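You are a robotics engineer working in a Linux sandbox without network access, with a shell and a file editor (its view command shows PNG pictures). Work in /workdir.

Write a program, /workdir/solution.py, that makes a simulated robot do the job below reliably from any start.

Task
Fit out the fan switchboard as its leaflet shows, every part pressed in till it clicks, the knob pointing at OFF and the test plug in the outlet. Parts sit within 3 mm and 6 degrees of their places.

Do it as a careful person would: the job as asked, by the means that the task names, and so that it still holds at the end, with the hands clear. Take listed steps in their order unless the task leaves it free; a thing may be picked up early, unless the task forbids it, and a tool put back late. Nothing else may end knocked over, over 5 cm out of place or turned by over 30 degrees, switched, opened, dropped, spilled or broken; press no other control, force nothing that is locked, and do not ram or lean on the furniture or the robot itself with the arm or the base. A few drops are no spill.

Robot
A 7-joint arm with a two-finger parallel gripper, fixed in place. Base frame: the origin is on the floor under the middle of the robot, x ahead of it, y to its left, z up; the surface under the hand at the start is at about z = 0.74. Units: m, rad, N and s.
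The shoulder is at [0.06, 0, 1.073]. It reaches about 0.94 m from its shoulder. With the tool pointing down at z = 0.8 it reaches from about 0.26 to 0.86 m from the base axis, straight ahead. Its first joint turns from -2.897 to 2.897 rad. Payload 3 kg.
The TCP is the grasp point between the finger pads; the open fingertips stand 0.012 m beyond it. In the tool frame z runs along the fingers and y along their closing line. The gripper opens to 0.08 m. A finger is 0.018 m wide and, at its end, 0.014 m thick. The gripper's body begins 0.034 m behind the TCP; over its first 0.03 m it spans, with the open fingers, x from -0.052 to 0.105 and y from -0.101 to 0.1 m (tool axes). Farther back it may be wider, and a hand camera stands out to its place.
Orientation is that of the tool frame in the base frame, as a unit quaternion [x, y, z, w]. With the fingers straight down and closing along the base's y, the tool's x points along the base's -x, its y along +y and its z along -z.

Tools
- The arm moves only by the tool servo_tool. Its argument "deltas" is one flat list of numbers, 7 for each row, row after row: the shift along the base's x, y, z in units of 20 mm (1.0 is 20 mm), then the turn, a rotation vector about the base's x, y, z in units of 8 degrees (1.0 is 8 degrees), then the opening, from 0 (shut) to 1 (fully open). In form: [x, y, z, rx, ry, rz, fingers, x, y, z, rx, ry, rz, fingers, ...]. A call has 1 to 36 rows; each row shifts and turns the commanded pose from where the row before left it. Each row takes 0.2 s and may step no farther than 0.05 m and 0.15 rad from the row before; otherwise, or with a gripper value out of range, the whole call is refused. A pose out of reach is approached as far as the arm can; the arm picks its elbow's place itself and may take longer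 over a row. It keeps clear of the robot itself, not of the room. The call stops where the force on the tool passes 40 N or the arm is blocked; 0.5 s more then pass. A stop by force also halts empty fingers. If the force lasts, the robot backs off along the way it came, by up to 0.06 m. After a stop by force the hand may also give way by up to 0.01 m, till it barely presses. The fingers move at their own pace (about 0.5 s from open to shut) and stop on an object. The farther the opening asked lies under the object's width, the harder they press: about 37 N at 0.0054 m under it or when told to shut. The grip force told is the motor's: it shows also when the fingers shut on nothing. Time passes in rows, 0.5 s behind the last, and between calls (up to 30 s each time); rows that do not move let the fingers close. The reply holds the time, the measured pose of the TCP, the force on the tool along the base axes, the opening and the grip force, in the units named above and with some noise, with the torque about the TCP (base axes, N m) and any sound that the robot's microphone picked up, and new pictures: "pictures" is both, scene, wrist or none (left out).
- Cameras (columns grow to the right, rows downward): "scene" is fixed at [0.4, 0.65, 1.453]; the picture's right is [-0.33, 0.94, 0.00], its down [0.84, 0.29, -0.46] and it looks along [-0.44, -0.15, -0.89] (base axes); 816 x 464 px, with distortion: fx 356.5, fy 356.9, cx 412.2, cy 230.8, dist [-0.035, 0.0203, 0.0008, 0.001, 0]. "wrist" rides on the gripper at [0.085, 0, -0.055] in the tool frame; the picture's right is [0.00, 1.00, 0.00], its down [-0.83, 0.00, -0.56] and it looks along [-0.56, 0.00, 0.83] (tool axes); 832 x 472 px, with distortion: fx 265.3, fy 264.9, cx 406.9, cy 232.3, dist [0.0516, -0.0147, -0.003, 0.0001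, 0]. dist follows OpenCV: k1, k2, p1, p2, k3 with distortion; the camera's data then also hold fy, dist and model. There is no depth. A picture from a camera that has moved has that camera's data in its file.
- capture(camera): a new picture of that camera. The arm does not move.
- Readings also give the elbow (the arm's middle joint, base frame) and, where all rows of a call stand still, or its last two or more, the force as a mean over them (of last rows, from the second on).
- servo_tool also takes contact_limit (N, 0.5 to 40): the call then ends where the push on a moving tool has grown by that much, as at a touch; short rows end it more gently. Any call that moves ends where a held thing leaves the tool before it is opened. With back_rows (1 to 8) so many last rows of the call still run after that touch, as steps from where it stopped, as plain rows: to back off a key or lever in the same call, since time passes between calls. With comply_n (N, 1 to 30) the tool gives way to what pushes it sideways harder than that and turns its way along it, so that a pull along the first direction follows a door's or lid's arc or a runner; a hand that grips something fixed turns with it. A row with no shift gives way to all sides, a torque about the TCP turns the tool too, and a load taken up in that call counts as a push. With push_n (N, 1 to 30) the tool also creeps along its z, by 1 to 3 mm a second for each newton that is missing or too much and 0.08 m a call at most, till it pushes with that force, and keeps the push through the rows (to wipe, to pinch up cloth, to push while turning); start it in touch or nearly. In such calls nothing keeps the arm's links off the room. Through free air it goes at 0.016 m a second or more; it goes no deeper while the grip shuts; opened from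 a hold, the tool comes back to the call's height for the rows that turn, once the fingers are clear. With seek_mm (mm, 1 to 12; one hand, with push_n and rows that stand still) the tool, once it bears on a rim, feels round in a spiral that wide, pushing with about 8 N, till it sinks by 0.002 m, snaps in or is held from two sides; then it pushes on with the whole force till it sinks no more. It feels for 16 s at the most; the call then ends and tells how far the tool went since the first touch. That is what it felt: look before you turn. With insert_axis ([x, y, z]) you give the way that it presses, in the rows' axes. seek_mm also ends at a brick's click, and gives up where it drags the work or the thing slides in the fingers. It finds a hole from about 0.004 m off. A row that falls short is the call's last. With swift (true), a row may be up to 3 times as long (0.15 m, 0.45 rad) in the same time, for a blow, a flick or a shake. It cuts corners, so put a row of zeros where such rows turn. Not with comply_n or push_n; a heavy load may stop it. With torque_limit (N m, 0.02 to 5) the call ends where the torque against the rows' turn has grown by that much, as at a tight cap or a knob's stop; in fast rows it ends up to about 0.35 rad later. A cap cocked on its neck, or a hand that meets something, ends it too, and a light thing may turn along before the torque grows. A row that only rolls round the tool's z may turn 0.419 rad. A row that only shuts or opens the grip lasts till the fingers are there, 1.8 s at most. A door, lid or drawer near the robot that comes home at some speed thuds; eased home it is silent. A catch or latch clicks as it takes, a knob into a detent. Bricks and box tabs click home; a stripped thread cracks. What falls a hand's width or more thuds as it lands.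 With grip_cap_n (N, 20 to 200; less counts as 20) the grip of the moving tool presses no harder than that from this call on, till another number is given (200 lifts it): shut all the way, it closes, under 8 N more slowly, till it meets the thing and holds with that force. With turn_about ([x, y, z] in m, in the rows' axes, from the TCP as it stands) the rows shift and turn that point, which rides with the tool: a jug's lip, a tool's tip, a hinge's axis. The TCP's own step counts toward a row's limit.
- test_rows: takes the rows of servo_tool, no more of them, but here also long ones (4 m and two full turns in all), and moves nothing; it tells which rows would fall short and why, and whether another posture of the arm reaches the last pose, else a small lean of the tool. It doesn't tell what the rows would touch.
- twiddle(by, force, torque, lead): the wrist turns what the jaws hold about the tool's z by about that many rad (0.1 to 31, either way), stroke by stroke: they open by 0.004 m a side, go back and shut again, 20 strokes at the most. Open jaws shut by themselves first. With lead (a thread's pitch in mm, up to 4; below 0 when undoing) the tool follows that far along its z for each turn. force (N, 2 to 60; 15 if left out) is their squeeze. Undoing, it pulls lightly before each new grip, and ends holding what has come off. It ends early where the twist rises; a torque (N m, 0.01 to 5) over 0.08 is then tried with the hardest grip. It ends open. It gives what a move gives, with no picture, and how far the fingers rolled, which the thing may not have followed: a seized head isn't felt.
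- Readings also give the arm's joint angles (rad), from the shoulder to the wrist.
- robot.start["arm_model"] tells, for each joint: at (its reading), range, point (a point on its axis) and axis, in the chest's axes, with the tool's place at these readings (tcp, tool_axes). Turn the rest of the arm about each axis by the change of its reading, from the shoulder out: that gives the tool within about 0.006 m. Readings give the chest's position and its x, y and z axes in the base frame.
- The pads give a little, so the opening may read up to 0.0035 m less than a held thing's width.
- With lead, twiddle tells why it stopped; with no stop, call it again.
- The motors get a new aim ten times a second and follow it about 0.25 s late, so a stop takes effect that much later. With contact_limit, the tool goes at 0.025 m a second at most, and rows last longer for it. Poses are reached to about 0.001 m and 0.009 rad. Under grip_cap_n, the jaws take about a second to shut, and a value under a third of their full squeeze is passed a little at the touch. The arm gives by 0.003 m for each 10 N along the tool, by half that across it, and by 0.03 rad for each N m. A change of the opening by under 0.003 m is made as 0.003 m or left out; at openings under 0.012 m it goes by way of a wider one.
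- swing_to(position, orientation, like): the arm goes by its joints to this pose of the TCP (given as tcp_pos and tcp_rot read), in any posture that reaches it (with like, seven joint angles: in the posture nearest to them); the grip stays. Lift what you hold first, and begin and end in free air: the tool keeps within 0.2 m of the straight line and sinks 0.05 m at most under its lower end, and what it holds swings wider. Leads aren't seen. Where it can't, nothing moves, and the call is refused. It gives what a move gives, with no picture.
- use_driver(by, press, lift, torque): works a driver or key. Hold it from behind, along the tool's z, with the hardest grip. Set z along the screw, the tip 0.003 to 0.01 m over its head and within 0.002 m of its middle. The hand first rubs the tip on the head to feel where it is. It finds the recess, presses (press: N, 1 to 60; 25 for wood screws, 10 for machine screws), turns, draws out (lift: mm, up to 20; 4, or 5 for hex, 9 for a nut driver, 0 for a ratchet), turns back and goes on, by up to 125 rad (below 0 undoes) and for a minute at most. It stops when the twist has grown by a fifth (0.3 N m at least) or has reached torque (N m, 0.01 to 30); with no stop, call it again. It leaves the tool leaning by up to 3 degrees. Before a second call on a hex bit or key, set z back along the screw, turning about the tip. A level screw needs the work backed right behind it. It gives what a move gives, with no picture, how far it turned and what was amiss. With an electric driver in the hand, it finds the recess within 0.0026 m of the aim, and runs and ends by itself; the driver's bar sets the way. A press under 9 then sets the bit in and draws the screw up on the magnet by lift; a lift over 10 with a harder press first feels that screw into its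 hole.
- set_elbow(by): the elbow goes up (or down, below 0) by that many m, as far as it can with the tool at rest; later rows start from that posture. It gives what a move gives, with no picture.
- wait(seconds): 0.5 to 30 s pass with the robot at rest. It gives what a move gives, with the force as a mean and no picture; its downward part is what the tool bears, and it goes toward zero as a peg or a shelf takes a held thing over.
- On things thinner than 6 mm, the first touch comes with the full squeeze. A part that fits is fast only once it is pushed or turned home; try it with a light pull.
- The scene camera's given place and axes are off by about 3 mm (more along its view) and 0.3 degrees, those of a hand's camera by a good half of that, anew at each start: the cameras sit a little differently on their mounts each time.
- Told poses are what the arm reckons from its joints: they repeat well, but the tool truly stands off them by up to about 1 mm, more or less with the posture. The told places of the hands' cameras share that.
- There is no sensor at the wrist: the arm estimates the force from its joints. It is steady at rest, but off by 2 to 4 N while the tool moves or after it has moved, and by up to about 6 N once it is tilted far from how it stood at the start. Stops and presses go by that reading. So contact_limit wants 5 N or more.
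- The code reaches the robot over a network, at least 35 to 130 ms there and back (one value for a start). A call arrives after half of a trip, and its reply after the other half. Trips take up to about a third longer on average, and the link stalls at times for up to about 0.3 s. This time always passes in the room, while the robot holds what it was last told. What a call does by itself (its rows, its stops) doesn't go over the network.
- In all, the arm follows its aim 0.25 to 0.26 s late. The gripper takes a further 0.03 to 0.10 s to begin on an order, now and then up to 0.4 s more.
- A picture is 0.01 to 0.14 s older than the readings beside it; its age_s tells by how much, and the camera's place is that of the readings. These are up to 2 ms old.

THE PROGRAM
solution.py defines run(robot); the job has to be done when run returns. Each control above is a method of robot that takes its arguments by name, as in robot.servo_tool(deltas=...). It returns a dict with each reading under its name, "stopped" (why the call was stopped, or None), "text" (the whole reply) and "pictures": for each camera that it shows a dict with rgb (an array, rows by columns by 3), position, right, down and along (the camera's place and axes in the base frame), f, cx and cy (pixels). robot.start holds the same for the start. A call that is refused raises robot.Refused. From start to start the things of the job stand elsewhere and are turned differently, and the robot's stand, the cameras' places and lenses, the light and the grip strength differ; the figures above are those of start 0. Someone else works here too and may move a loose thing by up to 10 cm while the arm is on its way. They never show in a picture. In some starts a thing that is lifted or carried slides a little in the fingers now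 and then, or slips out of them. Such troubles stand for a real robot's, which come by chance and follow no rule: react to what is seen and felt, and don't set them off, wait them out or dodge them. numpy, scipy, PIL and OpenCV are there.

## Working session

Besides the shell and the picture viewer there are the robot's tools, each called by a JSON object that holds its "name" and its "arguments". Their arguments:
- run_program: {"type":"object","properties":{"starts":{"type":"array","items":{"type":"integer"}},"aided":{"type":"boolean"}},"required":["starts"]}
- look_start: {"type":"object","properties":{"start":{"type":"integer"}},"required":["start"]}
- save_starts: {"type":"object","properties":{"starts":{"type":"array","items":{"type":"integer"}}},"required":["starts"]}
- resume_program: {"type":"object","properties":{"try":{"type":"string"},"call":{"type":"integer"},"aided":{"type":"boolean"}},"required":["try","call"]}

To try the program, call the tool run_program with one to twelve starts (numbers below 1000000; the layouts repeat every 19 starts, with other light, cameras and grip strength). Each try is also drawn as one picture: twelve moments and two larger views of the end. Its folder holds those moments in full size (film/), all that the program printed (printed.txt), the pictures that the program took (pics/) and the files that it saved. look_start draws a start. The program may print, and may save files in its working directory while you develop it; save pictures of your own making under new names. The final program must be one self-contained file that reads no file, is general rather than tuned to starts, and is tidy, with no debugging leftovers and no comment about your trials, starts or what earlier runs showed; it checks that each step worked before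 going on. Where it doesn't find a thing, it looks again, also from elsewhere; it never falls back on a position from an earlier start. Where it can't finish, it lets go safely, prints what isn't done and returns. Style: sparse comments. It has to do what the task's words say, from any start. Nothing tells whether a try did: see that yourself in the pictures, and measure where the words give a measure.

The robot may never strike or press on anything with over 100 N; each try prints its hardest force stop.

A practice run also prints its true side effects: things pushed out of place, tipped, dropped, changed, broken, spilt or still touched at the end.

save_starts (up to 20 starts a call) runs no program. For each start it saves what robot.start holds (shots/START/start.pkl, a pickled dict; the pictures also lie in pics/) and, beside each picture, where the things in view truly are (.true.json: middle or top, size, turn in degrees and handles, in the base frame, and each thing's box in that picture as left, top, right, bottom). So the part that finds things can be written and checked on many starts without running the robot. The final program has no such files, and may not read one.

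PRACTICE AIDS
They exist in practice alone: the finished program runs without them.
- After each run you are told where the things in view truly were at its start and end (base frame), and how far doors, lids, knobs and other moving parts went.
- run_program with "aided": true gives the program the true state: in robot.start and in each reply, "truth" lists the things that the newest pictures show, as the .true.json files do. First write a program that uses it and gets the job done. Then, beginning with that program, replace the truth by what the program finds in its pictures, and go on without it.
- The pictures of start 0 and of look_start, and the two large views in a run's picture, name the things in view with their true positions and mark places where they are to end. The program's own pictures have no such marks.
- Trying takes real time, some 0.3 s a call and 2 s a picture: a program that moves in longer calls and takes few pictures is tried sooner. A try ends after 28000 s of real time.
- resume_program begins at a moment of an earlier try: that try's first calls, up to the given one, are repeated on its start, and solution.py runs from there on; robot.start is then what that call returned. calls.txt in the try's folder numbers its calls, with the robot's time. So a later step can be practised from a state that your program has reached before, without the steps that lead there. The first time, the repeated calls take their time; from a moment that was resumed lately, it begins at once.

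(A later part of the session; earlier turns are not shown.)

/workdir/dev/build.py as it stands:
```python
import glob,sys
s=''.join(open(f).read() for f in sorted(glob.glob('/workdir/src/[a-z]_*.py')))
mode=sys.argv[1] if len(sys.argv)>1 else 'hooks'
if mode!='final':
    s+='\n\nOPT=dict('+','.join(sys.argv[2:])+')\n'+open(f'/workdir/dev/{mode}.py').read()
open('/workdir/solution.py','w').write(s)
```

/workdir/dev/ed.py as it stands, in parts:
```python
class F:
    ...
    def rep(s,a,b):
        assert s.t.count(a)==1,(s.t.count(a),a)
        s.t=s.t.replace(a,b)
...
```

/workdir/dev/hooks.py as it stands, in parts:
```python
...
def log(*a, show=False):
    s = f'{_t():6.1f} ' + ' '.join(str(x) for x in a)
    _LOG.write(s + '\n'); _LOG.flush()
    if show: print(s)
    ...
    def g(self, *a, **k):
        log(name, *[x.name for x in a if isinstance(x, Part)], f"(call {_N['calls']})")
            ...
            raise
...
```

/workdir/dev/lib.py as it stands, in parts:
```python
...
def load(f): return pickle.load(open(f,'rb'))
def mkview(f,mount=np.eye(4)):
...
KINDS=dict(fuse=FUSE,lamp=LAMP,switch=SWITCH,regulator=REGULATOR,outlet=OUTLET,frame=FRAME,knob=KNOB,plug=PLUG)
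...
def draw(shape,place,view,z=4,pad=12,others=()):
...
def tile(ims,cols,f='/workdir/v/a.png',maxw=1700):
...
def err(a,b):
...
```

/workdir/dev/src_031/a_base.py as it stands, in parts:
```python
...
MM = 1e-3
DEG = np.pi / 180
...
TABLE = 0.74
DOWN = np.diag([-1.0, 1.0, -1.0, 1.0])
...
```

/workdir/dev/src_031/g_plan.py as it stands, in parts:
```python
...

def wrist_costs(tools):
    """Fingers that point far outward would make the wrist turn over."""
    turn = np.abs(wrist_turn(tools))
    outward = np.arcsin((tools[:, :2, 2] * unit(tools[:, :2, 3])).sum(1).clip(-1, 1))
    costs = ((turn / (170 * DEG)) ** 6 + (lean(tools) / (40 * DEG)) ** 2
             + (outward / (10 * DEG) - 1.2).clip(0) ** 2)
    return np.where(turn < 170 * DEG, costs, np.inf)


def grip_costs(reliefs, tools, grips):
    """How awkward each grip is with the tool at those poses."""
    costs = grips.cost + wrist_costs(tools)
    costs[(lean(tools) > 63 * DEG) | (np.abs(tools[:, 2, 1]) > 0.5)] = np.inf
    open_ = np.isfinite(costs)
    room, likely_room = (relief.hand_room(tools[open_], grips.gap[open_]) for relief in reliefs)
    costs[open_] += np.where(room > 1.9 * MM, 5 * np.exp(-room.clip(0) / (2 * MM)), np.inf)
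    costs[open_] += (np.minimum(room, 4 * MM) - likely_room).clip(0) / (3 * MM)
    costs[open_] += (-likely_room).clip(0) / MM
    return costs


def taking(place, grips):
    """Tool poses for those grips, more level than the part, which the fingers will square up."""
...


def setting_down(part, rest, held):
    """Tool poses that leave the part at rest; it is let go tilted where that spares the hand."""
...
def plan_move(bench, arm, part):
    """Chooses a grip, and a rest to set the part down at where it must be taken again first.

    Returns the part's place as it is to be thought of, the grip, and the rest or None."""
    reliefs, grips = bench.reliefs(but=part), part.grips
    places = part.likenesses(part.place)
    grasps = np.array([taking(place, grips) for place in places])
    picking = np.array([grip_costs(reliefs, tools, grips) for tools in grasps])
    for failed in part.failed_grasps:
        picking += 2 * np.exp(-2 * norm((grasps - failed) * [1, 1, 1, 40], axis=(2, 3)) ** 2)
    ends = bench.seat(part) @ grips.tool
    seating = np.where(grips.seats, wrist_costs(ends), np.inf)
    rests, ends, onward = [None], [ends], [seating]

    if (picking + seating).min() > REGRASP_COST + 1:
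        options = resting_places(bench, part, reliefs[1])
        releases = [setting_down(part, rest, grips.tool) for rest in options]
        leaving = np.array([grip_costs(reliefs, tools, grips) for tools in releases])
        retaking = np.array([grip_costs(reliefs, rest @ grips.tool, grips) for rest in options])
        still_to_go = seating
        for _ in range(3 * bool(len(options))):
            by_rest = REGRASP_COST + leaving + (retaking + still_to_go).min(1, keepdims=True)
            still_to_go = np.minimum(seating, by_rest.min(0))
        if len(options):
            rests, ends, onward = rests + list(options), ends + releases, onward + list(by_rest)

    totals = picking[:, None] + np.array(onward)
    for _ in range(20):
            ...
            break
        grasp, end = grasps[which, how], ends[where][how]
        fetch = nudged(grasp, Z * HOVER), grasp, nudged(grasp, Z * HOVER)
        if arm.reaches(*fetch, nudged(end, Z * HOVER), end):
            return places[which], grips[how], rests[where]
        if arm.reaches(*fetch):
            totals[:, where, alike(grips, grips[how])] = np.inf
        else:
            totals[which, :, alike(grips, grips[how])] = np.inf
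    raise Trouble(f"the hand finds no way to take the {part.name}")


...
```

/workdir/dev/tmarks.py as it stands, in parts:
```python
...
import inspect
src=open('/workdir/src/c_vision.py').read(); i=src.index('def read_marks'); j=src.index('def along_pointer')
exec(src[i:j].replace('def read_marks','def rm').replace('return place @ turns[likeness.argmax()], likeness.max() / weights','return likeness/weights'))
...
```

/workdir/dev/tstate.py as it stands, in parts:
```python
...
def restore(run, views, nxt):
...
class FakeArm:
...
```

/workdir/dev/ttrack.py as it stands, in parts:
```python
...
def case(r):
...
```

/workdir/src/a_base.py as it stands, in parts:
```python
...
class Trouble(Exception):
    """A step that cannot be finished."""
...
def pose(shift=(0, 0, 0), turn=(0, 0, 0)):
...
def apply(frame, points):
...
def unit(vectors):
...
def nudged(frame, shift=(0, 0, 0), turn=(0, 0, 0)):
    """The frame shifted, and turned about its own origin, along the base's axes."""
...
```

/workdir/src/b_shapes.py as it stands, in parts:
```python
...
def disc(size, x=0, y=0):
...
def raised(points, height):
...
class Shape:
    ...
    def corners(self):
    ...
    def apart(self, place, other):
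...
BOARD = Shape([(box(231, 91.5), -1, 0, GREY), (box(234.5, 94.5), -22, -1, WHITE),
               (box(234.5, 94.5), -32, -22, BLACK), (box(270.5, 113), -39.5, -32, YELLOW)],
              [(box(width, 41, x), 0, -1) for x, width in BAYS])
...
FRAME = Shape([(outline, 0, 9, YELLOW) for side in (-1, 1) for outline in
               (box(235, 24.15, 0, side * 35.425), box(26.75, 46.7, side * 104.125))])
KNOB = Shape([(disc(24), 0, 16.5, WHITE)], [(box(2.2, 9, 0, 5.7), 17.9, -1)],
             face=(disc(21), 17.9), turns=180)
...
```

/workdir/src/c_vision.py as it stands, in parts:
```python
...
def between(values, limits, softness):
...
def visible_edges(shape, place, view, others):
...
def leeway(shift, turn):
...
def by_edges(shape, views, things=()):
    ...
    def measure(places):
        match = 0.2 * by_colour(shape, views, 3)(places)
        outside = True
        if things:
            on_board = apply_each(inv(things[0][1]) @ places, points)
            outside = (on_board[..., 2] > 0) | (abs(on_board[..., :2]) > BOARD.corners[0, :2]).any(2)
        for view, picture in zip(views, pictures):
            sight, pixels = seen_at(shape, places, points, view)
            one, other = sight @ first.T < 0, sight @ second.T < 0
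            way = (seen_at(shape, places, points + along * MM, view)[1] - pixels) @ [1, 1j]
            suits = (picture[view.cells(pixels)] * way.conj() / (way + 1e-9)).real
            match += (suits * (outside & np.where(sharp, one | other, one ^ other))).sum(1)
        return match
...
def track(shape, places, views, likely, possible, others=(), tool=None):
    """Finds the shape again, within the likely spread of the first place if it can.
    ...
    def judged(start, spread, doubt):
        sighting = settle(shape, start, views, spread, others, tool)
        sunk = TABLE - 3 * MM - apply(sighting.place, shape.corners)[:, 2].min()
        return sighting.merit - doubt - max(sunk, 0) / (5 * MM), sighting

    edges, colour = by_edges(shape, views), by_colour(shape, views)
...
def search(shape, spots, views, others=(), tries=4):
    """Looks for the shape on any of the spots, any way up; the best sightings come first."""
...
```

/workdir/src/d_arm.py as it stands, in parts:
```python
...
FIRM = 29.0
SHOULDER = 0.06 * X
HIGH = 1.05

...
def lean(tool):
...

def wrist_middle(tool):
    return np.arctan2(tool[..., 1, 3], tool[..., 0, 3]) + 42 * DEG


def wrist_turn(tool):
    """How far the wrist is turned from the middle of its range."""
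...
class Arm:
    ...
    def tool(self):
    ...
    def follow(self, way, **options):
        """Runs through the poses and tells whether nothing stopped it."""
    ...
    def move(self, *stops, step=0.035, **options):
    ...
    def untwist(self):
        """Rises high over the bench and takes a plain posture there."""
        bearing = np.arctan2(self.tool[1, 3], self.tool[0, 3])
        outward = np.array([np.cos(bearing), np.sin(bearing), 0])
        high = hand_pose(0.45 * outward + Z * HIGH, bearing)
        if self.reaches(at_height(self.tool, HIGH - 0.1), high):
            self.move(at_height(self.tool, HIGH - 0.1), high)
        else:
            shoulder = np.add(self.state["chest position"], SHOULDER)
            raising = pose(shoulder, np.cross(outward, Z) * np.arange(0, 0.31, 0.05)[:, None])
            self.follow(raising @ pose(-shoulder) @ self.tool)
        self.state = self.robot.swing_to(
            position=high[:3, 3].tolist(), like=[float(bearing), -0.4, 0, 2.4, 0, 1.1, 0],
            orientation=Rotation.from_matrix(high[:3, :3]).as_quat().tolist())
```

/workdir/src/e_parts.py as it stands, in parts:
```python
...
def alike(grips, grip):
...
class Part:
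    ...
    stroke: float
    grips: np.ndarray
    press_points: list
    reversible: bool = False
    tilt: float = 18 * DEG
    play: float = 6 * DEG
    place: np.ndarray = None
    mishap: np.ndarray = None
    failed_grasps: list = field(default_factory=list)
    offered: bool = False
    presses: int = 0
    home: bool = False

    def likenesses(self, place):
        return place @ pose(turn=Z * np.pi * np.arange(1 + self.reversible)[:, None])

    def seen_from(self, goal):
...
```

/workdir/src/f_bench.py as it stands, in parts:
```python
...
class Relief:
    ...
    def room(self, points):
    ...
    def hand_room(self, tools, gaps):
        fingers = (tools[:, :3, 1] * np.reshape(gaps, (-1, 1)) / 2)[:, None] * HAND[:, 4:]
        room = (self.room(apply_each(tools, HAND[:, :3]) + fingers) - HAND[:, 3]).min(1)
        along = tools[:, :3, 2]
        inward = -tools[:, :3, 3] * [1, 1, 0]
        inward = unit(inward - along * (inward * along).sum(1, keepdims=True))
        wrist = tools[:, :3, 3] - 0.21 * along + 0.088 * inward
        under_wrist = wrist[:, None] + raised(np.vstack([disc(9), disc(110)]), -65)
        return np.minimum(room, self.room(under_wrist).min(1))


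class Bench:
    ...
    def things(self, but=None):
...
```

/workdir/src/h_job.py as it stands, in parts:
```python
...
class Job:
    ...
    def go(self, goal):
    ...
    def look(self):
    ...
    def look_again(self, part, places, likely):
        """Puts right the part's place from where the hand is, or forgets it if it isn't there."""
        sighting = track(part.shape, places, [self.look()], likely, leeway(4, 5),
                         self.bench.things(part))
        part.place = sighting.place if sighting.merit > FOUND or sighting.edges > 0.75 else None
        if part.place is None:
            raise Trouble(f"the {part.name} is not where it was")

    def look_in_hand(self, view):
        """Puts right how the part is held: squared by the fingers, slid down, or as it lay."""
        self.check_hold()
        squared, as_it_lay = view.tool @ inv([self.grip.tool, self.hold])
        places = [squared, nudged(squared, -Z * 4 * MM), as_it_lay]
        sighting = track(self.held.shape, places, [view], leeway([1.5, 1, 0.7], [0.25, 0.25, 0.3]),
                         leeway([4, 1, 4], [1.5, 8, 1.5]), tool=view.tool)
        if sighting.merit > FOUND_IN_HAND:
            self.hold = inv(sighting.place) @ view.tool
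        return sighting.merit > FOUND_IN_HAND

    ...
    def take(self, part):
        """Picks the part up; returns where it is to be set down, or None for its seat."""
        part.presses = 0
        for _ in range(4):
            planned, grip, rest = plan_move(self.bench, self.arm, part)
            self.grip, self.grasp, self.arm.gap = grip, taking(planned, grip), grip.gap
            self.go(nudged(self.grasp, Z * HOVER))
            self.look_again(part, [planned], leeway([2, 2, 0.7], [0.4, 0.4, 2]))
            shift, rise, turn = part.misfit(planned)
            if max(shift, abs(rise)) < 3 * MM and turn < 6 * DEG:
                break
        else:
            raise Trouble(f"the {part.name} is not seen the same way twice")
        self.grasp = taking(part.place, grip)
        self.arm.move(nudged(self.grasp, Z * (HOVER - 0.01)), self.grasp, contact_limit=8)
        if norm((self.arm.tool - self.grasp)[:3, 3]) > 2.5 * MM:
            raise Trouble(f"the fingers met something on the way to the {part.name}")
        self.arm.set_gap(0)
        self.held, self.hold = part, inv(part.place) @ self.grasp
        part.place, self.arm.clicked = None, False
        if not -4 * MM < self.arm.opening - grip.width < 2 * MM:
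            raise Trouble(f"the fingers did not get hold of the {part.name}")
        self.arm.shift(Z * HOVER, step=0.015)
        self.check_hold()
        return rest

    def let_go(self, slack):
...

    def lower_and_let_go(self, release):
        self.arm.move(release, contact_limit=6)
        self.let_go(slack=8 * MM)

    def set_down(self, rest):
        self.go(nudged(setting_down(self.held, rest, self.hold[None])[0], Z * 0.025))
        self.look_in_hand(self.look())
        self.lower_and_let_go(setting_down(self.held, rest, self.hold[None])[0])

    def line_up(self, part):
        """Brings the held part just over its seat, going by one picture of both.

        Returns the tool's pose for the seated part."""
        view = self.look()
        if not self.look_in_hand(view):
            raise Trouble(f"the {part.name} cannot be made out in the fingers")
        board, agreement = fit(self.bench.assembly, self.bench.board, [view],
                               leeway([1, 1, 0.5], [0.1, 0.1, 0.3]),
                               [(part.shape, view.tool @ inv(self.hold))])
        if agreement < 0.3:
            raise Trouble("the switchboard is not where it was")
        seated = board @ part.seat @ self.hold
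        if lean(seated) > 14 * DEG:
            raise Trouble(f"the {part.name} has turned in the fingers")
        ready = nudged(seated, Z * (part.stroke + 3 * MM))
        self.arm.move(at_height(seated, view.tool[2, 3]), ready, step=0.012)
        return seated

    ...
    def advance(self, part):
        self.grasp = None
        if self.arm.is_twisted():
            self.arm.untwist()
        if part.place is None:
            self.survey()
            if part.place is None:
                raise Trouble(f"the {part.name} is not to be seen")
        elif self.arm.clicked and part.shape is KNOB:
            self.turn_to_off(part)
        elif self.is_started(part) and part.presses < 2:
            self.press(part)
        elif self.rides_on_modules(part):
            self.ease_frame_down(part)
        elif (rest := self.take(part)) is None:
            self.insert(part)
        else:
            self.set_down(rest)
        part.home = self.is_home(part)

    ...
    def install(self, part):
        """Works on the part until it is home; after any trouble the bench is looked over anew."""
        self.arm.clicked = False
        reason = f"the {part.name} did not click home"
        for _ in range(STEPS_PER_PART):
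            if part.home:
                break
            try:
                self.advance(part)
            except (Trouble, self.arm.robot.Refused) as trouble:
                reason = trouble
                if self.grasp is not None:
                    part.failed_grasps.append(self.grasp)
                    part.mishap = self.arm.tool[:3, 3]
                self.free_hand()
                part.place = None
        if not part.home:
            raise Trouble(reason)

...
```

```bash
cd /workdir && cat > /tmp/t4.py <<'EOF'
exec(open('/workdir/dev/ttrack.py').read())
out=sum([load(f'/tmp/tr_{k}_{i}.pkl') for k in('held','hover') for i in (0,1)],[])
ims=[]
for key in sys.argv[1:]:
    f,name,start,o,s,c=[x for x in out if key in x[0]][0]
    p=load(f); v=mkview(f,p['mount']); shape=KINDS[[k for k in KINDS if k in name][0]]
    print(key,err(o[0],start),err(s[0],start))
    for pl in (o[0],s[0]):
        im=draw(shape,pl,v,z=2,pad=20); ims.append(cv2.resize(im,None,fx=330/max(im.shape),fy=330/max(im.shape)))
tile(ims,4)
EOF
python3 /tmp/t4.py 032_start43/v035 032_start39/v045 022_start19/v040 032_start41/v013; grep -A8 'view 35' runs/032_start43/log.txt | cut -c1-220
```

```text
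032_start43/v035 [ 0.02 -1.46  0.1  -1.35  0.2   0.2 ] [  2.25  -1.79  -4.38   1.89 -12.8    0.73]
032_start39/v045 [  6.91  -3.17 -11.88  -0.5   -8.7   -0.27] [ 11.36  -2.94 -11.38  -4.18 -17.57  -0.11]
022_start19/v040 [  6.53  -0.34  10.61   1.36 -10.44 -10.75] [-2.87  0.64  0.37  0.09  1.25 -9.31]
032_start41/v013 [-0.46 -0.8   0.79 -0.03  0.03 -0.02] [-2.2  -1.45  0.02 -1.21 -1.24  1.48]
 311.7   view 35
 311.7   track [ -60.5 -119.6  -15.     0.3    0.6  -90.1] moved [-0.  -1.5  0.1 -1.4  0.2  0.2] e0.61 c0.55 m0.00
 314.1    #147 n1 {'contact_limit': 6} [ -60.  -120.7   -7.1 -118.6  118.9   13.7] miss [-0.2  0.8 -0.5  0.2  0.   0.1] F [-1.1, 0.6, 1.7] op 39.3 q [-0.3 -0.5 -0.   1. ] ['stopped in row 1: the force on the tool changed
 315.1    #148 n1  [ -60.  -120.7   -7.1 -118.6  118.9   13.7] miss [ 0.  0. -0. -0. -0.  0.] F [-1.1, 0.6, 1.8] op 47.4 q [-0.3 -0.5 -0.   1. ] 
 316.6    #149 n4  [ -59.4 -120.8   37.6 -118.6  118.9   13.7] miss [ 0.1 -0.5  0.3 -0.  -0.   0. ] F [-1.4, 0.3, 0.8] op 47.4 q [-0.3 -0.5  0.1  1. ] 
 316.6 advance test plug (call 149)
 316.6 take test plug (call 149)
 316.6  plan test plug grip [   0.    0.  -33.   -0.   -0. -180.] gap 53 rest None 0.1s
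 318.3    #151 n4  [ -60.9 -120.1   38.8  127.2 -127.2   -0.1] miss [-0.   0.3 -0.7  0.   0.  -0.1] F [1.0, 0.4, 0.0] op 53.4 q [ 0.1 -0.1  0.4  0.6] 
```

View /workdir/v/a.png

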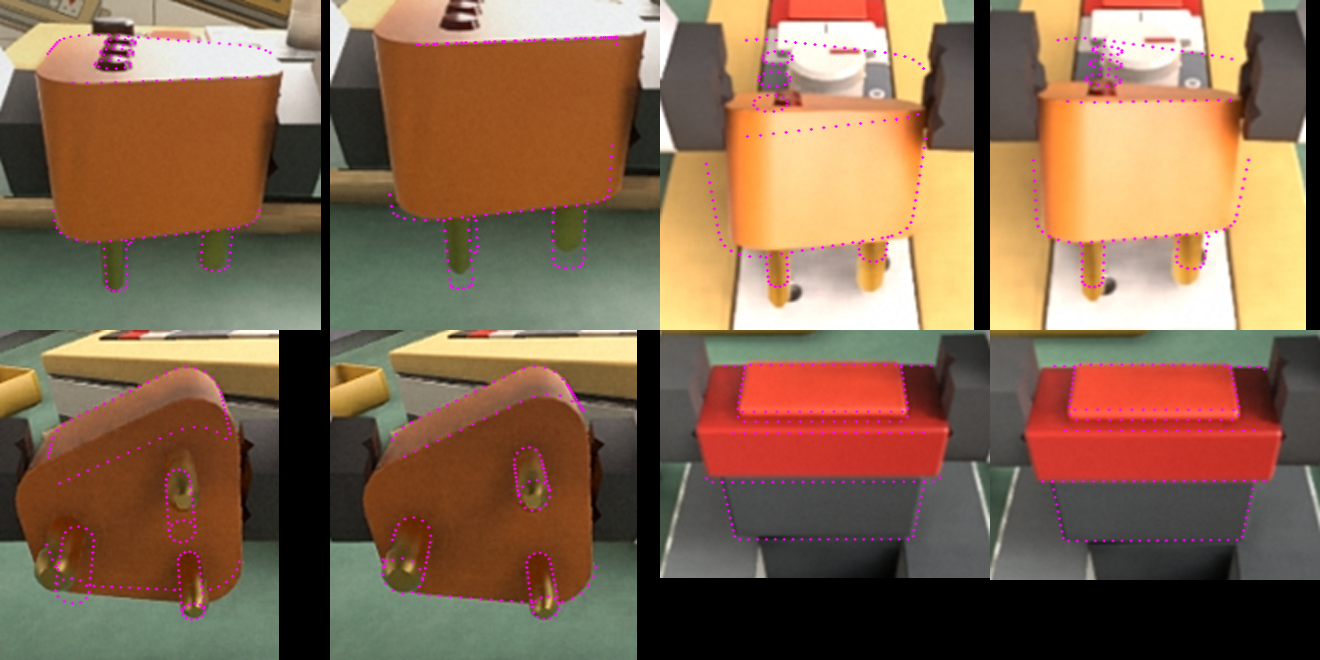

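```bash
cd /workdir && cat > /tmp/t5.py <<'EOF'
exec(open('/workdir/dev/ttrack.py').read())
k,n=int(sys.argv[1]),int(sys.argv[2])
out=[]; REC=[]
_settle=settle
def settle(shape,place,views,spread,others=(),tool=None):
    s=_settle(shape,place,views,spread,others,tool)
    REC.append((s.place,s.edges,s.colour,s.marks,len(visible_edges(shape,s.place,views[0],others)[0]),apply(s.place,shape.corners)[:,2].min())); return s
for r in (held+hover)[k::n]:
    p,v,shape,old,start,bench,part=case(r); REC.clear()
    if p['held']:
        lay=v.tool@inv(p['held'][1]); a=leeway([1.5,1,0.7],[0.25,0.25,0.3]),leeway([4,1,4],[1.5,8,1.5])
        places=[start,nudged(start,-Z*4*MM),lay,nudged(start,-Z*11*MM),nudged(start,-Z*18*MM)]
        s=track(shape,places,[v],*a,tool=v.tool)
    else:
        a=leeway([2,2,0.7],[0.4,0.4,2]),leeway(4,5),bench.things(part); places=[start]
        s=track(shape,places,[v],*a)
    ts=[np.array(t['centre']) for t in v.truth if r[1].split()[-1] in t['name'] and 'leaflet' not in t['name']]
    c=min(ts,key=lambda c:norm(c-apply(start,shape.middle))) if ts else None
    out.append((r[0],r[1],places,list(REC),c))
pickle.dump(out,open(f'/tmp/cand_{k}.pkl','wb'))
EOF
export OMP_NUM_THREADS=1; python3 /tmp/t5.py 0 2 & python3 /tmp/t5.py 1 2; wait
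cat > /tmp/t6.py <<'EOF'
exec(open('/workdir/dev/ttrack.py').read())
out=load('/tmp/cand_0.pkl')+load('/tmp/cand_1.pkl')
def pick(x,wc,ws):
    f,name,places,C,c=x; n=len(places)+1
    sc=[e+wc*col+0.4*(m-0.3)*(m!=0)+ws*np.log(e*cnt+1)-(0.04*i if i<n else 0.15)-max(TABLE-3*MM-low,0)/(5*MM) for i,(pl,e,col,m,cnt,low) in enumerate(C)]
    return C[int(np.argmax(sc))]
A,B=eval(sys.argv[1]),eval(sys.argv[2]); ims=[]
for x in out:
    f,name,places,C,c=x; shape=KINDS[[k for k in KINDS if k in name][0]]
    a,b=pick(x,*A),pick(x,*B)
    d=norm(apply(a[0]-b[0],shape.middle))/MM if shape is KNOB else shape.apart(a[0],b[0])/MM
    e=[norm(apply(y[0],shape.middle)-c)/MM for y in (a,b)] if c is not None else None
    if d>(4 if shape is not FRAME else 8) and max(a[1]+a[2],b[1]+b[2])>0.9 and not (e and min(e)>20):
        print(len(ims)//2,f[14:-4],name.split()[-1],f'd{d:.0f}',*[f'| e{y[1]:.2f} c{y[2]:.2f} n{y[4]} mv{shape.apart(y[0],places[0])/MM:.0f}' for y in(a,b)],np.round(e,1) if e else '')
        p=load(f); v=mkview(f,p['mount'])
        for y in (a,b):
            im=draw(shape,y[0],v,z=2,pad=12); ims.append(cv2.resize(im,None,fx=250/max(im.shape),fy=250/max(im.shape)))
if ims: tile(ims[:36],6)
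EOF
python3 /tmp/t6.py '(1,0)' '(0.6,0.25)'
```

```text
0 020_start17/v141 knob d4 | e0.42 c0.92 n96 mv29 | e0.42 c0.88 n98 mv26 
1 026_start118/v098 outlet d5 | e0.93 c0.63 n127 mv3 | e0.95 c0.63 n210 mv4 [2.2 2. ]
2 031_start117/v017 fuse d31 | e0.66 c0.77 n61 mv31 | e0.69 c0.56 n117 mv1 [18.2  0.7]
3 031_start117/v064 switch d8 | e0.38 c0.74 n174 mv3 | e0.50 c0.76 n231 mv7 [7.9 3.5]
4 031_start119/v079 outlet d6 | e0.70 c0.31 n172 mv1 | e0.92 c0.27 n160 mv5 [0.9 1.4]
5 023_start27/v028 frame d17 | e0.59 c0.93 n232 mv2 | e0.69 c0.94 n273 mv16 
6 026_start118/v070 switch d4 | e0.85 c0.72 n113 mv4 | e0.91 c0.54 n148 mv5 [7.2 4.5]
7 031_start119/v051 switch d6 | e0.87 c0.68 n109 mv9 | e0.70 c0.64 n207 mv3 [3.7 1.5]
8 024_start100/v091 fuse d5 | e0.60 c0.94 n176 mv1 | e0.73 c0.93 n158 mv6 [1.9 3.1]
9 031_start119/v174 frame d15 | e0.69 c0.89 n276 mv5 | e0.75 c0.86 n352 mv20 [15.5  0.4]
10 032_start39/v055 plug d7 | e0.63 c0.88 n186 mv11 | e0.67 c0.81 n183 mv7 
```

```bash
cd /workdir && cat > /tmp/e.py <<'EOF'
exec(open('/workdir/dev/ed.py').read())
with F('c_vision.py') as f:
    f.rep('''        sunk = TABLE - 3 * MM - apply(sighting.place, shape.corners)[:, 2].min()
        return sighting.merit - doubt - max(sunk, 0) / (5 * MM), sighting
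''','''        explained = sighting.edges * len(visible_edges(shape, sighting.place, views[0], others)[0])
        sunk = max(TABLE - 3 * MM - apply(sighting.place, shape.corners)[:, 2].min(), 0)
        worth = sighting.merit - 0.4 * sighting.colour + 0.25 * np.log1p(explained)
        return worth - doubt - sunk / (5 * MM), sighting
''')
    f.rep('''            outside = (on_board[..., 2] > 0) | (abs(on_board[..., :2]) > BOARD.corners[0, :2]).any(2)
''','''            beside = (np.abs(on_board[..., :2]) > BOARD.corners[0, :2]).any(2)
            outside = beside | (on_board[..., 2] > 0)
''')
with F('d_arm.py') as f:
    f.rep('''SHOULDER = 0.06 * X
''','''SHOULDER = np.array([0.06, 0, 1.073])
UPPER_ARM, FOREARM, FOREARM_BEND = 0.327, 0.393, 12 * DEG
''')
    f.rep('''def wrist_middle(tool):
''','''def wrist_places(tools):
    along = tools[:, :3, 2]
    inward = (SHOULDER - tools[:, :3, 3]) * [1, 1, 0]
    inward = unit(inward - along * (inward * along).sum(1, keepdims=True))
    return tools[:, :3, 3] - 0.21 * along + 0.088 * inward


def wrist_bends(tools):
    """How far the hand is bent inward from the forearm, with the elbow up."""
    reach = wrist_places(tools) - SHOULDER
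    length = norm(reach, axis=1)
    cosine = (length ** 2 + FOREARM ** 2 - UPPER_ARM ** 2) / (2 * length * FOREARM)
    forearm = np.arccos(-reach[:, 2] / length) - np.arccos(cosine.clip(-1, 1)) - FOREARM_BEND
    return forearm - np.arctan2((tools[:, :2, 2] * unit(reach[:, :2])).sum(1), -tools[:, 2, 2])


def wrist_middle(tool):
''')
    f.rep('''            shoulder = np.add(self.state["chest position"], SHOULDER)
            raising = pose(shoulder, np.cross(outward, Z) * np.arange(0, 0.31, 0.05)[:, None])
            self.follow(raising @ pose(-shoulder) @ self.tool)
''','''            raising = pose(SHOULDER, np.cross(outward, Z) * np.arange(0, 0.31, 0.05)[:, None])
            self.follow(raising @ pose(-SHOULDER) @ self.tool)
''')
with F('f_bench.py') as f:
    f.between('''        along = tools[:, :3, 2]
''','''        return np.minimum(room, self.room(under_wrist)''','''        under_wrist = wrist_places(tools)[:, None] + raised(np.vstack([disc(9), disc(110)]), -65)
''')
with F('e_parts.py') as f:
    f.rep('failed_grasps','tried_grasps')
with F('g_plan.py') as f:
    f.between('def wrist_costs(','def grip_costs(','''def wrist_costs(tools):
    """A wrist that is bent outward is near its limit and apt to turn over."""
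    turn, bend = np.abs(wrist_turn(tools)), wrist_bends(tools)
    costs = ((turn / (170 * DEG)) ** 6 + (lean(tools) / (40 * DEG)) ** 2
             + (0.5 - bend / (12 * DEG)).clip(0) ** 2)
    return np.where((turn < 170 * DEG) & (bend > -25 * DEG), costs, np.inf)


''')
    f.rep('''    reliefs, grips = bench.reliefs(but=part), part.grips
''','''    def taking_costs(tools):
        return grip_costs(reliefs, tools, grips) + sum(
            2 * np.exp(-2 * norm((tools - tried) * [1, 1, 1, 40], axis=(1, 2)) ** 2)
            for tried in part.tried_grasps)

    reliefs, grips = bench.reliefs(but=part), part.grips
''')
    f.between('''    picking = np.array([grip_costs''','''    ends = bench.seat''','''    picking = np.array([taking_costs(tools) for tools in grasps])
''')
    f.rep('''        retaking = np.array([grip_costs(reliefs, rest @ grips.tool, grips) for rest in options])
''','''        retaking = np.array([taking_costs(rest @ grips.tool) for rest in options])
''')
    f.rep('''            totals[which, :, alike(grips, grips[how])] = np.inf
''','''            totals[which, :, alike(grips, grips[how])] = np.inf
            part.tried_grasps.append(grasp)
''')
with F('h_job.py') as f:
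    f.rep('''        """Puts right the part's place from where the hand is, or forgets it if it isn't there."""
''','''        """Puts right the part's place from where the hand is; tells whether it showed clearly."""
''')
    f.rep('''            raise Trouble(f"the {part.name} is not where it was")

''','''            raise Trouble(f"the {part.name} is not where it was")
        return sighting.edges > 0.55

''')
    f.rep('''        places = [squared, nudged(squared, -Z * 4 * MM), as_it_lay]
''','''        slid, *slid_far = (nudged(squared, -Z * slide * MM) for slide in (4, 11, 18))
        places = [squared, slid, as_it_lay, *slid_far]
''')
    f.rep('''            self.look_again(part, [planned], leeway([2, 2, 0.7], [0.4, 0.4, 2]))
''','''            clear = self.look_again(part, [planned], leeway([2, 2, 0.7], [0.4, 0.4, 2]))
''')
    f.rep('''                break
        else:
            raise Trouble(f"the {part.name} is not seen the same way twice")
''','''                break
            if not clear:
                raise Trouble(f"the {part.name} is not where it was")
        else:
            raise Trouble(f"the {part.name} is not seen the same way twice")
''')
    f.between('''    def lower_and_let_go(''','''    def line_up(''','''    def lower_and_let_go(self, release):
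        self.arm.move(nudged(release, -Z * 7 * MM), step=3 * MM, contact_limit=6)
        self.let_go(slack=8 * MM)

    def set_down(self, part, rest):
        self.go(nudged(setting_down(part, rest, self.hold[None])[0], Z * 0.025))
        self.look_in_hand(self.look())
        self.lower_and_let_go(setting_down(part, rest, self.hold[None])[0])
        part.place = rest
        part.tried_grasps.append(self.grasp)

''')
    f.rep('self.set_down(rest)','self.set_down(part, rest)')
    f.rep('part.failed_grasps','part.tried_grasps')
EOF
python3 /tmp/e.py; awk 'length > 100 {print FILENAME": "FNR": "length}' src/*.py; cat dev/tstate.py; python3 - <<'EOF'
import pickle,glob
import numpy as np
for f in sorted(glob.glob('/workdir/shots/*/start.pkl'))[:25]:
    s=pickle.load(open(f,'rb')); print(f.split('/')[-2],s['chest position'],s['arm_model']['point'][0],np.round(s['chest axes'][0],3),end='; ')
EOF
```

```text
exec(open('/workdir/dev/lib.py').read())
def restore(run, views, nxt):
    R=glob.glob('/workdir/runs/'+run)[0]+'/'
    p=load(R+f'v{nxt:03d}.pkl')
    vs=[mkview(R+f'v{n:03d}.pkl',p['mount']) for n in views]
    parts=parts_in_order()
    for q,(nm,place,home) in zip(parts,p['parts']): q.place,q.home=place,home
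    b=Bench(p['board'],parts); b.outline_mat(vs); b.map_the_rest(vs)
    return b,parts,vs
class FakeArm:
    def reaches(s,*a): return True
0 [-0.0001, -0.0001, 1.073] [0.06, 0.0, 0.0] [1. 0. 0.]; 1 [-0.0001, 0.0, 1.073] [0.06, 0.0, 0.0] [1. 0. 0.]; 10 [0.0001, -0.0001, 1.0731] [0.06, 0.0, 0.0] [1. 0. 0.]; 11 [0.0, -0.0001, 1.0729] [0.06, 0.0, 0.0] [1. 0. 0.]; 12 [-0.0, 0.0002, 1.0731] [0.06, 0.0, 0.0] [ 1. -0.  0.]; 13 [0.0001, 0.0, 1.0729] [0.06, 0.0, 0.0] [ 1. -0.  0.]; 14 [-0.0001, 0.0, 1.073] [0.06, 0.0, 0.0] [1. 0. 0.]; 15 [-0.0002, -0.0, 1.0731] [0.06, 0.0, 0.0] [1. 0. 0.]; 16 [-0.0001, 0.0002, 1.0732] [0.06, 0.0, 0.0] [1. 0. 0.]; 17 [0.0001, 0.0, 1.073] [0.06, 0.0, 0.0] [1. 0. 0.]; 18 [-0.0001, -0.0, 1.0732] [0.06, 0.0, 0.0] [ 1. -0.  0.]; 2 [0.0002, -0.0, 1.0728] [0.06, 0.0, 0.0] [ 1. -0.  0.]; 3 [0.0001, 0.0, 1.073] [0.06, 0.0, 0.0] [1. 0. 0.]; 4 [-0.0001, -0.0001, 1.073] [0.06, 0.0, 0.0] [ 1. -0.  0.]; 5 [-0.0, -0.0, 1.0731] [0.06, 0.0, 0.0] [1. 0. 0.]; 6 [-0.0002, -0.0, 1.073] [0.06, 0.0, 0.0] [1. 0. 0.]; 7 [-0.0, 0.0, 1.073] [0.06, 0.0, 0.0] [1. 0. 0.]; 8 [0.0001, -0.0001, 1.0731] [0.06, 0.0, 0.0] [1. 0. 0.]; 9 [-0.0, 0.0001, 1.073] [0.06, 0.0, 0.0] [1. 0. 0.]; 
```

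```bash
cd /workdir && cat > /tmp/t7.py <<'EOF'
exec(open('/workdir/dev/tstate.py').read())
import re
D=[]
for d in glob.glob('/workdir/runs/032*'):
    L=open(d+'/log.txt').read().splitlines()
    for i,l in enumerate(L):
        m=re.match(r'\s*[\d.]+   view (\d+)',l)
        if m:
            q=np.array(re.search(r' q \[(.*?)\]',L[i-1]).group(1).split(),float); p=load(d+f'/v{int(m.group(1)):03d}.pkl')
            D.append((wrist_bends(p['tool'][None])[0],q[2],q[1],q[0]))
D=np.array(D); ok=(abs(D[:,2])<.5)&(abs(D[:,3])<.6)
print(len(D),np.percentile((D[:,0]-D[:,1])[ok],[2,50,98]),np.percentile(D[:,0],[0,2,10,50]))
for views,nxt in((range(2,9),9),(range(13,20),20),(range(24,31),31)):
    b,parts,vs=restore('032_start38',views,nxt); part=parts[0]
    for k in range(5):
        t0=time.time(); pl,grip,rest=plan_move(b,FakeArm(),part); g=taking(pl,grip)
        print(err(pl,b.board),'grip',err(grip.tool,DOWN),'bend',wrist_bends(g[None])/DEG,'rest',None if rest is None else err(rest,b.board),f'{time.time()-t0:.1f}s')
        if rest is None: break
        part.tried_grasps.append(g); part.place=rest
    print()
EOF
OMP_NUM_THREADS=1 python3 /tmp/t7.py
```

```text
333 [-0.07 -0.    0.05] [-0.73  0.13  0.17  0.5 ]
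[ 66.07 148.9  -40.47  -0.05   0.37  48.34] grip [   2.07    0.    -32.73   23.49    0.   -178.46] bend [14.1] rest [ 52.   116.04 -39.48  -0.     0.   -90.  ] 7.2s
[ 52.   116.04 -39.48  -0.     0.   -90.  ] grip [   0.    0.  -33.   -0.   -0. -180.] bend [31.7] rest None 0.1s

[ 48.73 118.98 -30.03 -64.76  68.38  68.53] grip [  8.   0. -25.   0. -90.   0.] bend [28.98] rest [-180.29  -29.07  -28.8  -110.4    29.58  110.4 ] 6.7s
[-180.29  -29.07  -28.8   -23.51  -87.75  -23.51] grip [-11.26   0.   -31.5    0.    60.     0.  ] bend [42.23] rest [-200.01  -79.99  -39.49    0.      0.     30.  ] 6.8s
[-200.01  -79.99  -39.49    0.      0.     30.  ] grip [   0.    0.  -33.   -0.   -0. -180.] bend [7.36] rest None 0.1s

[-200.19  -59.48  -30.41   66.21   65.89  -72.19] grip [  8.   0. -25.   0. -90.   0.] bend [11.89] rest [-180.27  -29.08  -28.78 -110.4    29.58  110.4 ] 6.3s
[-180.27  -29.08  -28.78 -110.4    29.58  110.4 ] grip [  11.26    0.    -31.5    90.      0.   -155.88] bend [42.21] rest [ 52.02 116.   -39.48   0.    -0.   -90.  ] 6.4s
[ 52.02 116.   -39.48   0.    -0.   -90.  ] grip [   0.    0.  -33.   -0.   -0. -180.] bend [31.83] rest None 0.1s
```

```bash
cd /workdir && python3 dev/build.py hooks
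```

```text
(no output)
```

{"name": "run_program", "arguments": {"starts": [38,44,45,46,47,48]}}

```text
start 38: the program ran to its end; ended at 466 s after 224 calls; force stops 2, the hardest at 40 N; side effects: none; picture: runs/033_start38/film.png
truly, at the start (base frame, m): black fuse module middle [0.301, 0.614, 0.758], turned 48.0 degrees; red lamp module middle [0.411, 0.535, 0.755], turned 127.0 degrees; white switch module middle [0.177, 0.364, 0.756], turned -118.0 degrees; grey regulator module middle [0.351, 0.345, 0.759], turned -158.0 degrees; white switch module middle [0.35, 0.273, 0.756], turned 125.0 degrees; white outlet module middle [0.273, 0.346, 0.754], turned -86.0 degrees; cover frame middle [0.101, 0.578, 0.745], turned 18.0 degrees; speed knob middle [0.061, 0.318, 0.749], turned 138.0 degrees; orange test plug middle [0.413, 0.664, 0.756], turned 14.0 degrees; red t-shirt middle [0.608, 0.462, 0.757], its own corners (two of the hem, then the upper outer ends) [[0.667, 0.558, 0.757], [0.521, 0.499, 0.753], [0.555, 0.287, 0.761], [0.646, 0.331, 0.784]], the middle of its top edge [0.648, 0.416, 0.741], 36% lying open
truly, at the end (base frame, m): black fuse module middle [0.156, 0.465, 0.781], turned 0.0 degrees; red lamp module middle [0.179, 0.465, 0.778], turned -180.0 degrees; white switch module middle [0.269, 0.465, 0.778], turned 0.0 degrees; grey regulator module middle [0.235, 0.465, 0.782], turned 0.0 degrees; white switch module middle [0.201, 0.465, 0.779], turned -180.0 degrees; white outlet module middle [0.302, 0.465, 0.777], turned 0.0 degrees; cover frame middle [0.235, 0.465, 0.785], turned 0.0 degrees; speed knob middle [0.235, 0.465, 0.8], turned 0.0 degrees; orange test plug middle [0.302, 0.466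, 0.796], turned 0.0 degrees; switchboard leaflet middle [0.207, 0.783, 0.873], turned 0.0 degrees; red t-shirt middle [0.608, 0.462, 0.757], its own corners (two of the hem, then the upper outer ends) [[0.667, 0.558, 0.757], [0.521, 0.499, 0.753], [0.555, 0.287, 0.761], [0.646, 0.331, 0.784]], the middle of its top edge [0.648, 0.416, 0.741], 36% lying open; yellow scrap tray middle [-0.085, 0.395, 0.752], turned 0.0 degrees
All parts have clicked home.
 466.1 end {'calls': 224, 'views': 51}

start 44: the program ran to its end; ended at 338 s after 165 calls; force stops 0; side effects: none; picture: runs/033_start44/film.png
truly, at the start (base frame, m): black fuse module middle [0.163, 0.317, 0.758], turned 137.0 degrees; red lamp module middle [0.485, 0.499, 0.755], turned 81.0 degrees; white switch module middle [0.228, 0.297, 0.756], turned -5.0 degrees; grey regulator module middle [0.282, 0.25, 0.759], turned -175.0 degrees; white switch module middle [0.142, 0.404, 0.756], turned 57.0 degrees; white outlet module middle [0.042, 0.5, 0.754], turned 125.0 degrees; cover frame middle [0.347, 0.597, 0.745], turned -34.0 degrees; speed knob middle [0.19, 0.673, 0.749], turned -73.0 degrees; orange test plug middle [0.396, 0.376, 0.761], turned 143.0 degrees; red t-shirt middle [0.509, 0.215, 0.757], its own corners (two of the hem, then the upper outer ends) [[0.619, 0.241, 0.757], [0.474, 0.302, 0.753], [0.348, 0.128, 0.761], [0.444, 0.095, 0.784]], the middle of its top edge [0.504, 0.154, 0.741], 36% lying open
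truly, at the end (base frame, m): black fuse module middle [0.192, 0.537, 0.78], turned -45.0 degrees; red lamp module middle [0.208, 0.521, 0.778], turned 135.0 degrees; white switch module middle [0.271, 0.457, 0.778], turned -45.0 degrees; grey regulator module middle [0.247, 0.481, 0.782], turned -45.0 degrees; white switch module middle [0.224, 0.505, 0.778], turned 135.0 degrees; white outlet module middle [0.295, 0.433, 0.777], turned -45.0 degrees; cover frame middle [0.247, 0.481, 0.785], turned 135.0 degrees; speed knob middle [0.247, 0.481, 0.8], turned -44.0 degrees; orange test plug middle [0.296, 0.434, 0.796], turned -45.0 degrees; red t-shirt middle [0.509, 0.215, 0.757], its own corners (two of the hem, then the upper outer ends) [[0.619, 0.241, 0.757], [0.474, 0.302, 0.753], [0.348, 0.128, 0.761], [0.444, 0.095, 0.784]], the middle of its top edge [0.504, 0.154, 0.741], 36% lying open; switchboard leaflet middle [0.48, 0.75, 0.873], turned -46.0 degrees; yellow scrap tray middle [-0.028, 0.658, 0.752], turned -45.0 degrees
All parts have clicked home.
 338.4 end {'calls': 165, 'views': 38}

start 45: the program ran to its end; ended at 512 s after 253 calls; force stops 2, the hardest at 40 N; side effects: none; picture: runs/033_start45/film.png
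truly, at the start (base frame, m): black fuse module middle [0.479, 0.341, 0.758], turned -164.0 degrees; red lamp module middle [0.275, 0.381, 0.755], turned 43.0 degrees; white switch module middle [0.344, 0.353, 0.756], turned -53.0 degrees; grey regulator module middle [0.439, 0.23, 0.759], turned -103.0 degrees; white switch module middle [0.389, 0.289, 0.756], turned -25.0 degrees; white outlet module middle [0.198, 0.477, 0.754], turned -118.0 degrees; cover frame middle [0.412, 0.654, 0.745], turned -50.0 degrees; speed knob middle [0.278, 0.629, 0.749], turned -135.0 degrees; orange test plug middle [0.589, 0.513, 0.763], turned 104.0 degrees; yellow scrap tray middle [0.113, 0.658, 0.752], turned -45.0 degrees; white grille middle [-0.018, 0.774, 0.822], turned -45.0 degrees; red spinner nut middle [-0.018, 0.774, 0.815], turned -45.0 degrees
truly, at the end (base frame, m): black fuse module middle [0.333, 0.537, 0.78], turned -45.0 degrees; red lamp module middle [0.349, 0.521, 0.778], turned 135.0 degrees; white switch module middle [0.365, 0.505, 0.779], turned -45.0 degrees; grey regulator module middle [0.389, 0.481, 0.782], turned -45.0 degrees; white switch module middle [0.413, 0.457, 0.779], turned -45.0 degrees; white outlet module middle [0.437, 0.433, 0.777], turned -45.0 degrees; cover frame middle [0.389, 0.481, 0.785], turned 135.0 degrees; speed knob middle [0.389, 0.481, 0.8], turned -42.0 degrees; orange test plug middle [0.437, 0.434, 0.796], turned -45.0 degrees; switchboard leaflet middle [0.603, 0.733, 0.873], turned -41.0 degrees; red t-shirt middle [0.651, 0.215, 0.757], its own corners (two of the hem, then the upper outer ends) [[0.76, 0.241, 0.757], [0.616, 0.302, 0.753], [0.489, 0.128, 0.761], [0.585, 0.095, 0.784]], the middle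 of its top edge [0.646, 0.154, 0.741], 36% lying open; yellow scrap tray middle [0.113, 0.658, 0.752], turned -45.0 degrees
 139.4 TROUBLE the first switch has clicked but is not seen in its place
 254.3 TROUBLE the outlet has left the fingers
 306.4 TROUBLE the arm was stopped on its way
All parts have clicked home.
 512.2 end {'calls': 254, 'views': 63}

start 46: the program ran to its end; ended at 494 s after 232 calls; force stops 1, the hardest at 40 N; side effects: none; picture: runs/033_start46/film.png
truly, at the start (base frame, m): black fuse module middle [0.426, 0.271, 0.758], turned 26.0 degrees; red lamp module middle [0.419, 0.122, 0.755], turned 81.0 degrees; white switch module middle [0.394, 0.191, 0.756], turned 128.0 degrees; grey regulator module middle [0.598, 0.051, 0.759], turned -114.0 degrees; white switch module middle [0.393, 0.434, 0.756], turned -61.0 degrees; white outlet module middle [0.446, 0.361, 0.754], turned 112.0 degrees; cover frame middle [0.712, 0.307, 0.745], turned -97.0 degrees; speed knob middle [0.529, 0.41, 0.749], turned 84.0 degrees; orange test plug middle [0.724, 0.1, 0.763], turned 59.0 degrees; red t-shirt middle [0.562, -0.158, 0.757], its own corners (two of the hem, then the upper outer ends) [[0.658, -0.217, 0.757], [0.599, -0.072, 0.753], [0.387, -0.105, 0.761], [0.431, -0.197, 0.784]], the middle of its top edge [0.515, -0.198, 0.741], 36% lying open
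truly, at the end (base frame, m): black fuse module middle [0.565, 0.294, 0.78], turned 90.0 degrees; red lamp module middle [0.565, 0.271, 0.778], turned 90.0 degrees; white switch module middle [0.565, 0.181, 0.778], turned 90.0 degrees; grey regulator module middle [0.565, 0.215, 0.782], turned -90.0 degrees; white switch module middle [0.565, 0.249, 0.778], turned -90.0 degrees; white outlet module middle [0.565, 0.147, 0.777], turned -90.0 degrees; cover frame middle [0.565, 0.215, 0.785], turned 90.0 degrees; speed knob middle [0.565, 0.215, 0.8], turned -89.0 degrees; orange test plug middle [0.566, 0.148, 0.796], turned -90.0 degrees; red t-shirt middle [0.562, -0.158, 0.757], its own corners (two of the hem, then the upper outer ends) [[0.658, -0.217, 0.757], [0.599, -0.072, 0.753], [0.387, -0.105, 0.761], [0.431, -0.197, 0.784]], the middle of its top edge [0.515, -0.198, 0.741], 36% lying open; switchboard leaflet middle [0.911, 0.223, 0.873], turned -87.0 degrees; yellow scrap tray middle [0.495, 0.535, 0.752], turned -90.0 degrees
 226.9 TROUBLE the arm was stopped on its way
 255.7 TROUBLE the hand finds no way to take the cover frame
 344.7 TROUBLE the cover frame is not where it was
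All parts have clicked home.
 494.4 end {'calls': 232, 'views': 60}

start 47: the program ran to its end; ended at 443 s after 216 calls; force stops 0; side effects: none; picture: runs/033_start47/film.png
truly, at the start (base frame, m): black fuse module middle [0.215, 0.359, 0.758], turned 98.0 degrees; red lamp module middle [0.19, 0.439, 0.755], turned -136.0 degrees; white switch module middle [0.27, 0.404, 0.756], turned 28.0 degrees; grey regulator module middle [0.339, 0.299, 0.759], turned 156.0 degrees; white switch module middle [0.057, 0.495, 0.756], turned 14.0 degrees; white outlet module middle [0.209, 0.625, 0.754], turned -145.0 degrees; cover frame middle [0.381, 0.599, 0.745], turned -49.0 degrees; speed knob middle [0.156, 0.49, 0.749], turned -174.0 degrees; orange test plug middle [0.491, 0.376, 0.761], turned -108.0 degrees; yellow scrap tray middle [0.042, 0.658, 0.752], turned -45.0 degrees; white grille middle [-0.088, 0.774, 0.822], turned -45.0 degrees; red spinner nut middle [-0.088, 0.774, 0.815], turned -45.0 degrees; cracked impeller middle [0.161, 0.787, 0.756], turned -45.0 degrees
truly, at the end (base frame, m): black fuse module middle [0.263, 0.537, 0.78], turned 135.0 degrees; red lamp module middle [0.279, 0.521, 0.777], turned -45.0 degrees; white switch module middle [0.295, 0.505, 0.778], turned 135.0 degrees; grey regulator module middle [0.318, 0.481, 0.782], turned -45.0 degrees; white switch module middle [0.342, 0.457, 0.778], turned -45.0 degrees; white outlet module middle [0.366, 0.433, 0.777], turned -45.0 degrees; cover frame middle [0.318, 0.481, 0.785], turned -45.0 degrees; speed knob middle [0.318, 0.481, 0.8], turned -43.0 degrees; orange test plug middle [0.367, 0.434, 0.796], turned -45.0 degrees; switchboard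 leaflet middle [0.508, 0.737, 0.873], turned -46.0 degrees; red t-shirt middle [0.58, 0.215, 0.757], its own corners (two of the hem, then the upper outer ends) [[0.689, 0.241, 0.757], [0.545, 0.302, 0.753], [0.418, 0.128, 0.761], [0.514, 0.095, 0.784]], the middle of its top edge [0.575, 0.154, 0.741], 36% lying open; yellow scrap tray middle [0.042, 0.658, 0.752], turned -45.0 degrees
 236.9 TROUBLE the arm was stopped on its way
All parts have clicked home.
 443.3 end {'calls': 216, 'views': 52}

start 48: the program ran to its end; ended at 409 s after 196 calls; force stops 0; side effects: none; picture: runs/033_start48/film.png
truly, at the start (base frame, m): black fuse module middle [0.032, 0.71, 0.758], turned -3.0 degrees; red lamp module middle [0.449, 0.396, 0.755], turned -114.0 degrees; white switch module middle [0.379, 0.441, 0.756], turned -84.0 degrees; grey regulator module middle [0.414, 0.624, 0.759], turned -169.0 degrees; white switch module middle [0.352, 0.393, 0.756], turned -103.0 degrees; white outlet module middle [0.26, 0.433, 0.754], turned -179.0 degrees; cover frame middle [0.194, 0.698, 0.745], turned -4.0 degrees; speed knob middle [0.023, 0.506, 0.749], turned -148.0 degrees; orange test plug middle [0.357, 0.74, 0.762], turned -167.0 degrees; yellow scrap tray middle [-0.085, 0.495, 0.752], turned 0.0 degrees; cracked impeller middle [-0.093, 0.67, 0.756], turned 0.0 degrees; switchboard leaflet middle [0.188, 0.918, 0.873], turned -4.0 degrees
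truly, at the end (base frame, m): black fuse module middle [0.156, 0.565, 0.78], turned 0.0 degrees; red lamp module middle [0.179, 0.565, 0.778], turned 0.0 degrees; white switch module middle [0.269, 0.565, 0.778], turned 0.0 degrees; grey regulator module middle [0.235, 0.565, 0.782], turned 0.0 degrees; white switch module middle [0.201, 0.565, 0.778], turned 0.0 degrees; white outlet module middle [0.302, 0.565, 0.777], turned 0.0 degrees; cover frame middle [0.235, 0.565, 0.785], turned 180.0 degrees; speed knob middle [0.235, 0.565, 0.8], turned -3.0 degrees; orange test plug middle [0.302, 0.566, 0.796], turned 0.0 degrees; red t-shirt middle [0.608, 0.562, 0.757], its own corners (two of the hem, then the upper outer ends) [[0.666, 0.658, 0.757], [0.521, 0.599, 0.753], [0.555, 0.387, 0.761], [0.646, 0.431, 0.784]], the middle of its top edge [0.648, 0.516, 0.741], 36% lying open; switchboard leaflet middle [0.188, 0.918, 0.873], turned -4.0 degrees; yellow scrap tray middle [-0.085, 0.495, 0.752], turned 0.0 degrees
 122.4 TROUBLE the arm was stopped on its way
All parts have clicked home.
 408.8 end {'calls': 196, 'views': 47}
```

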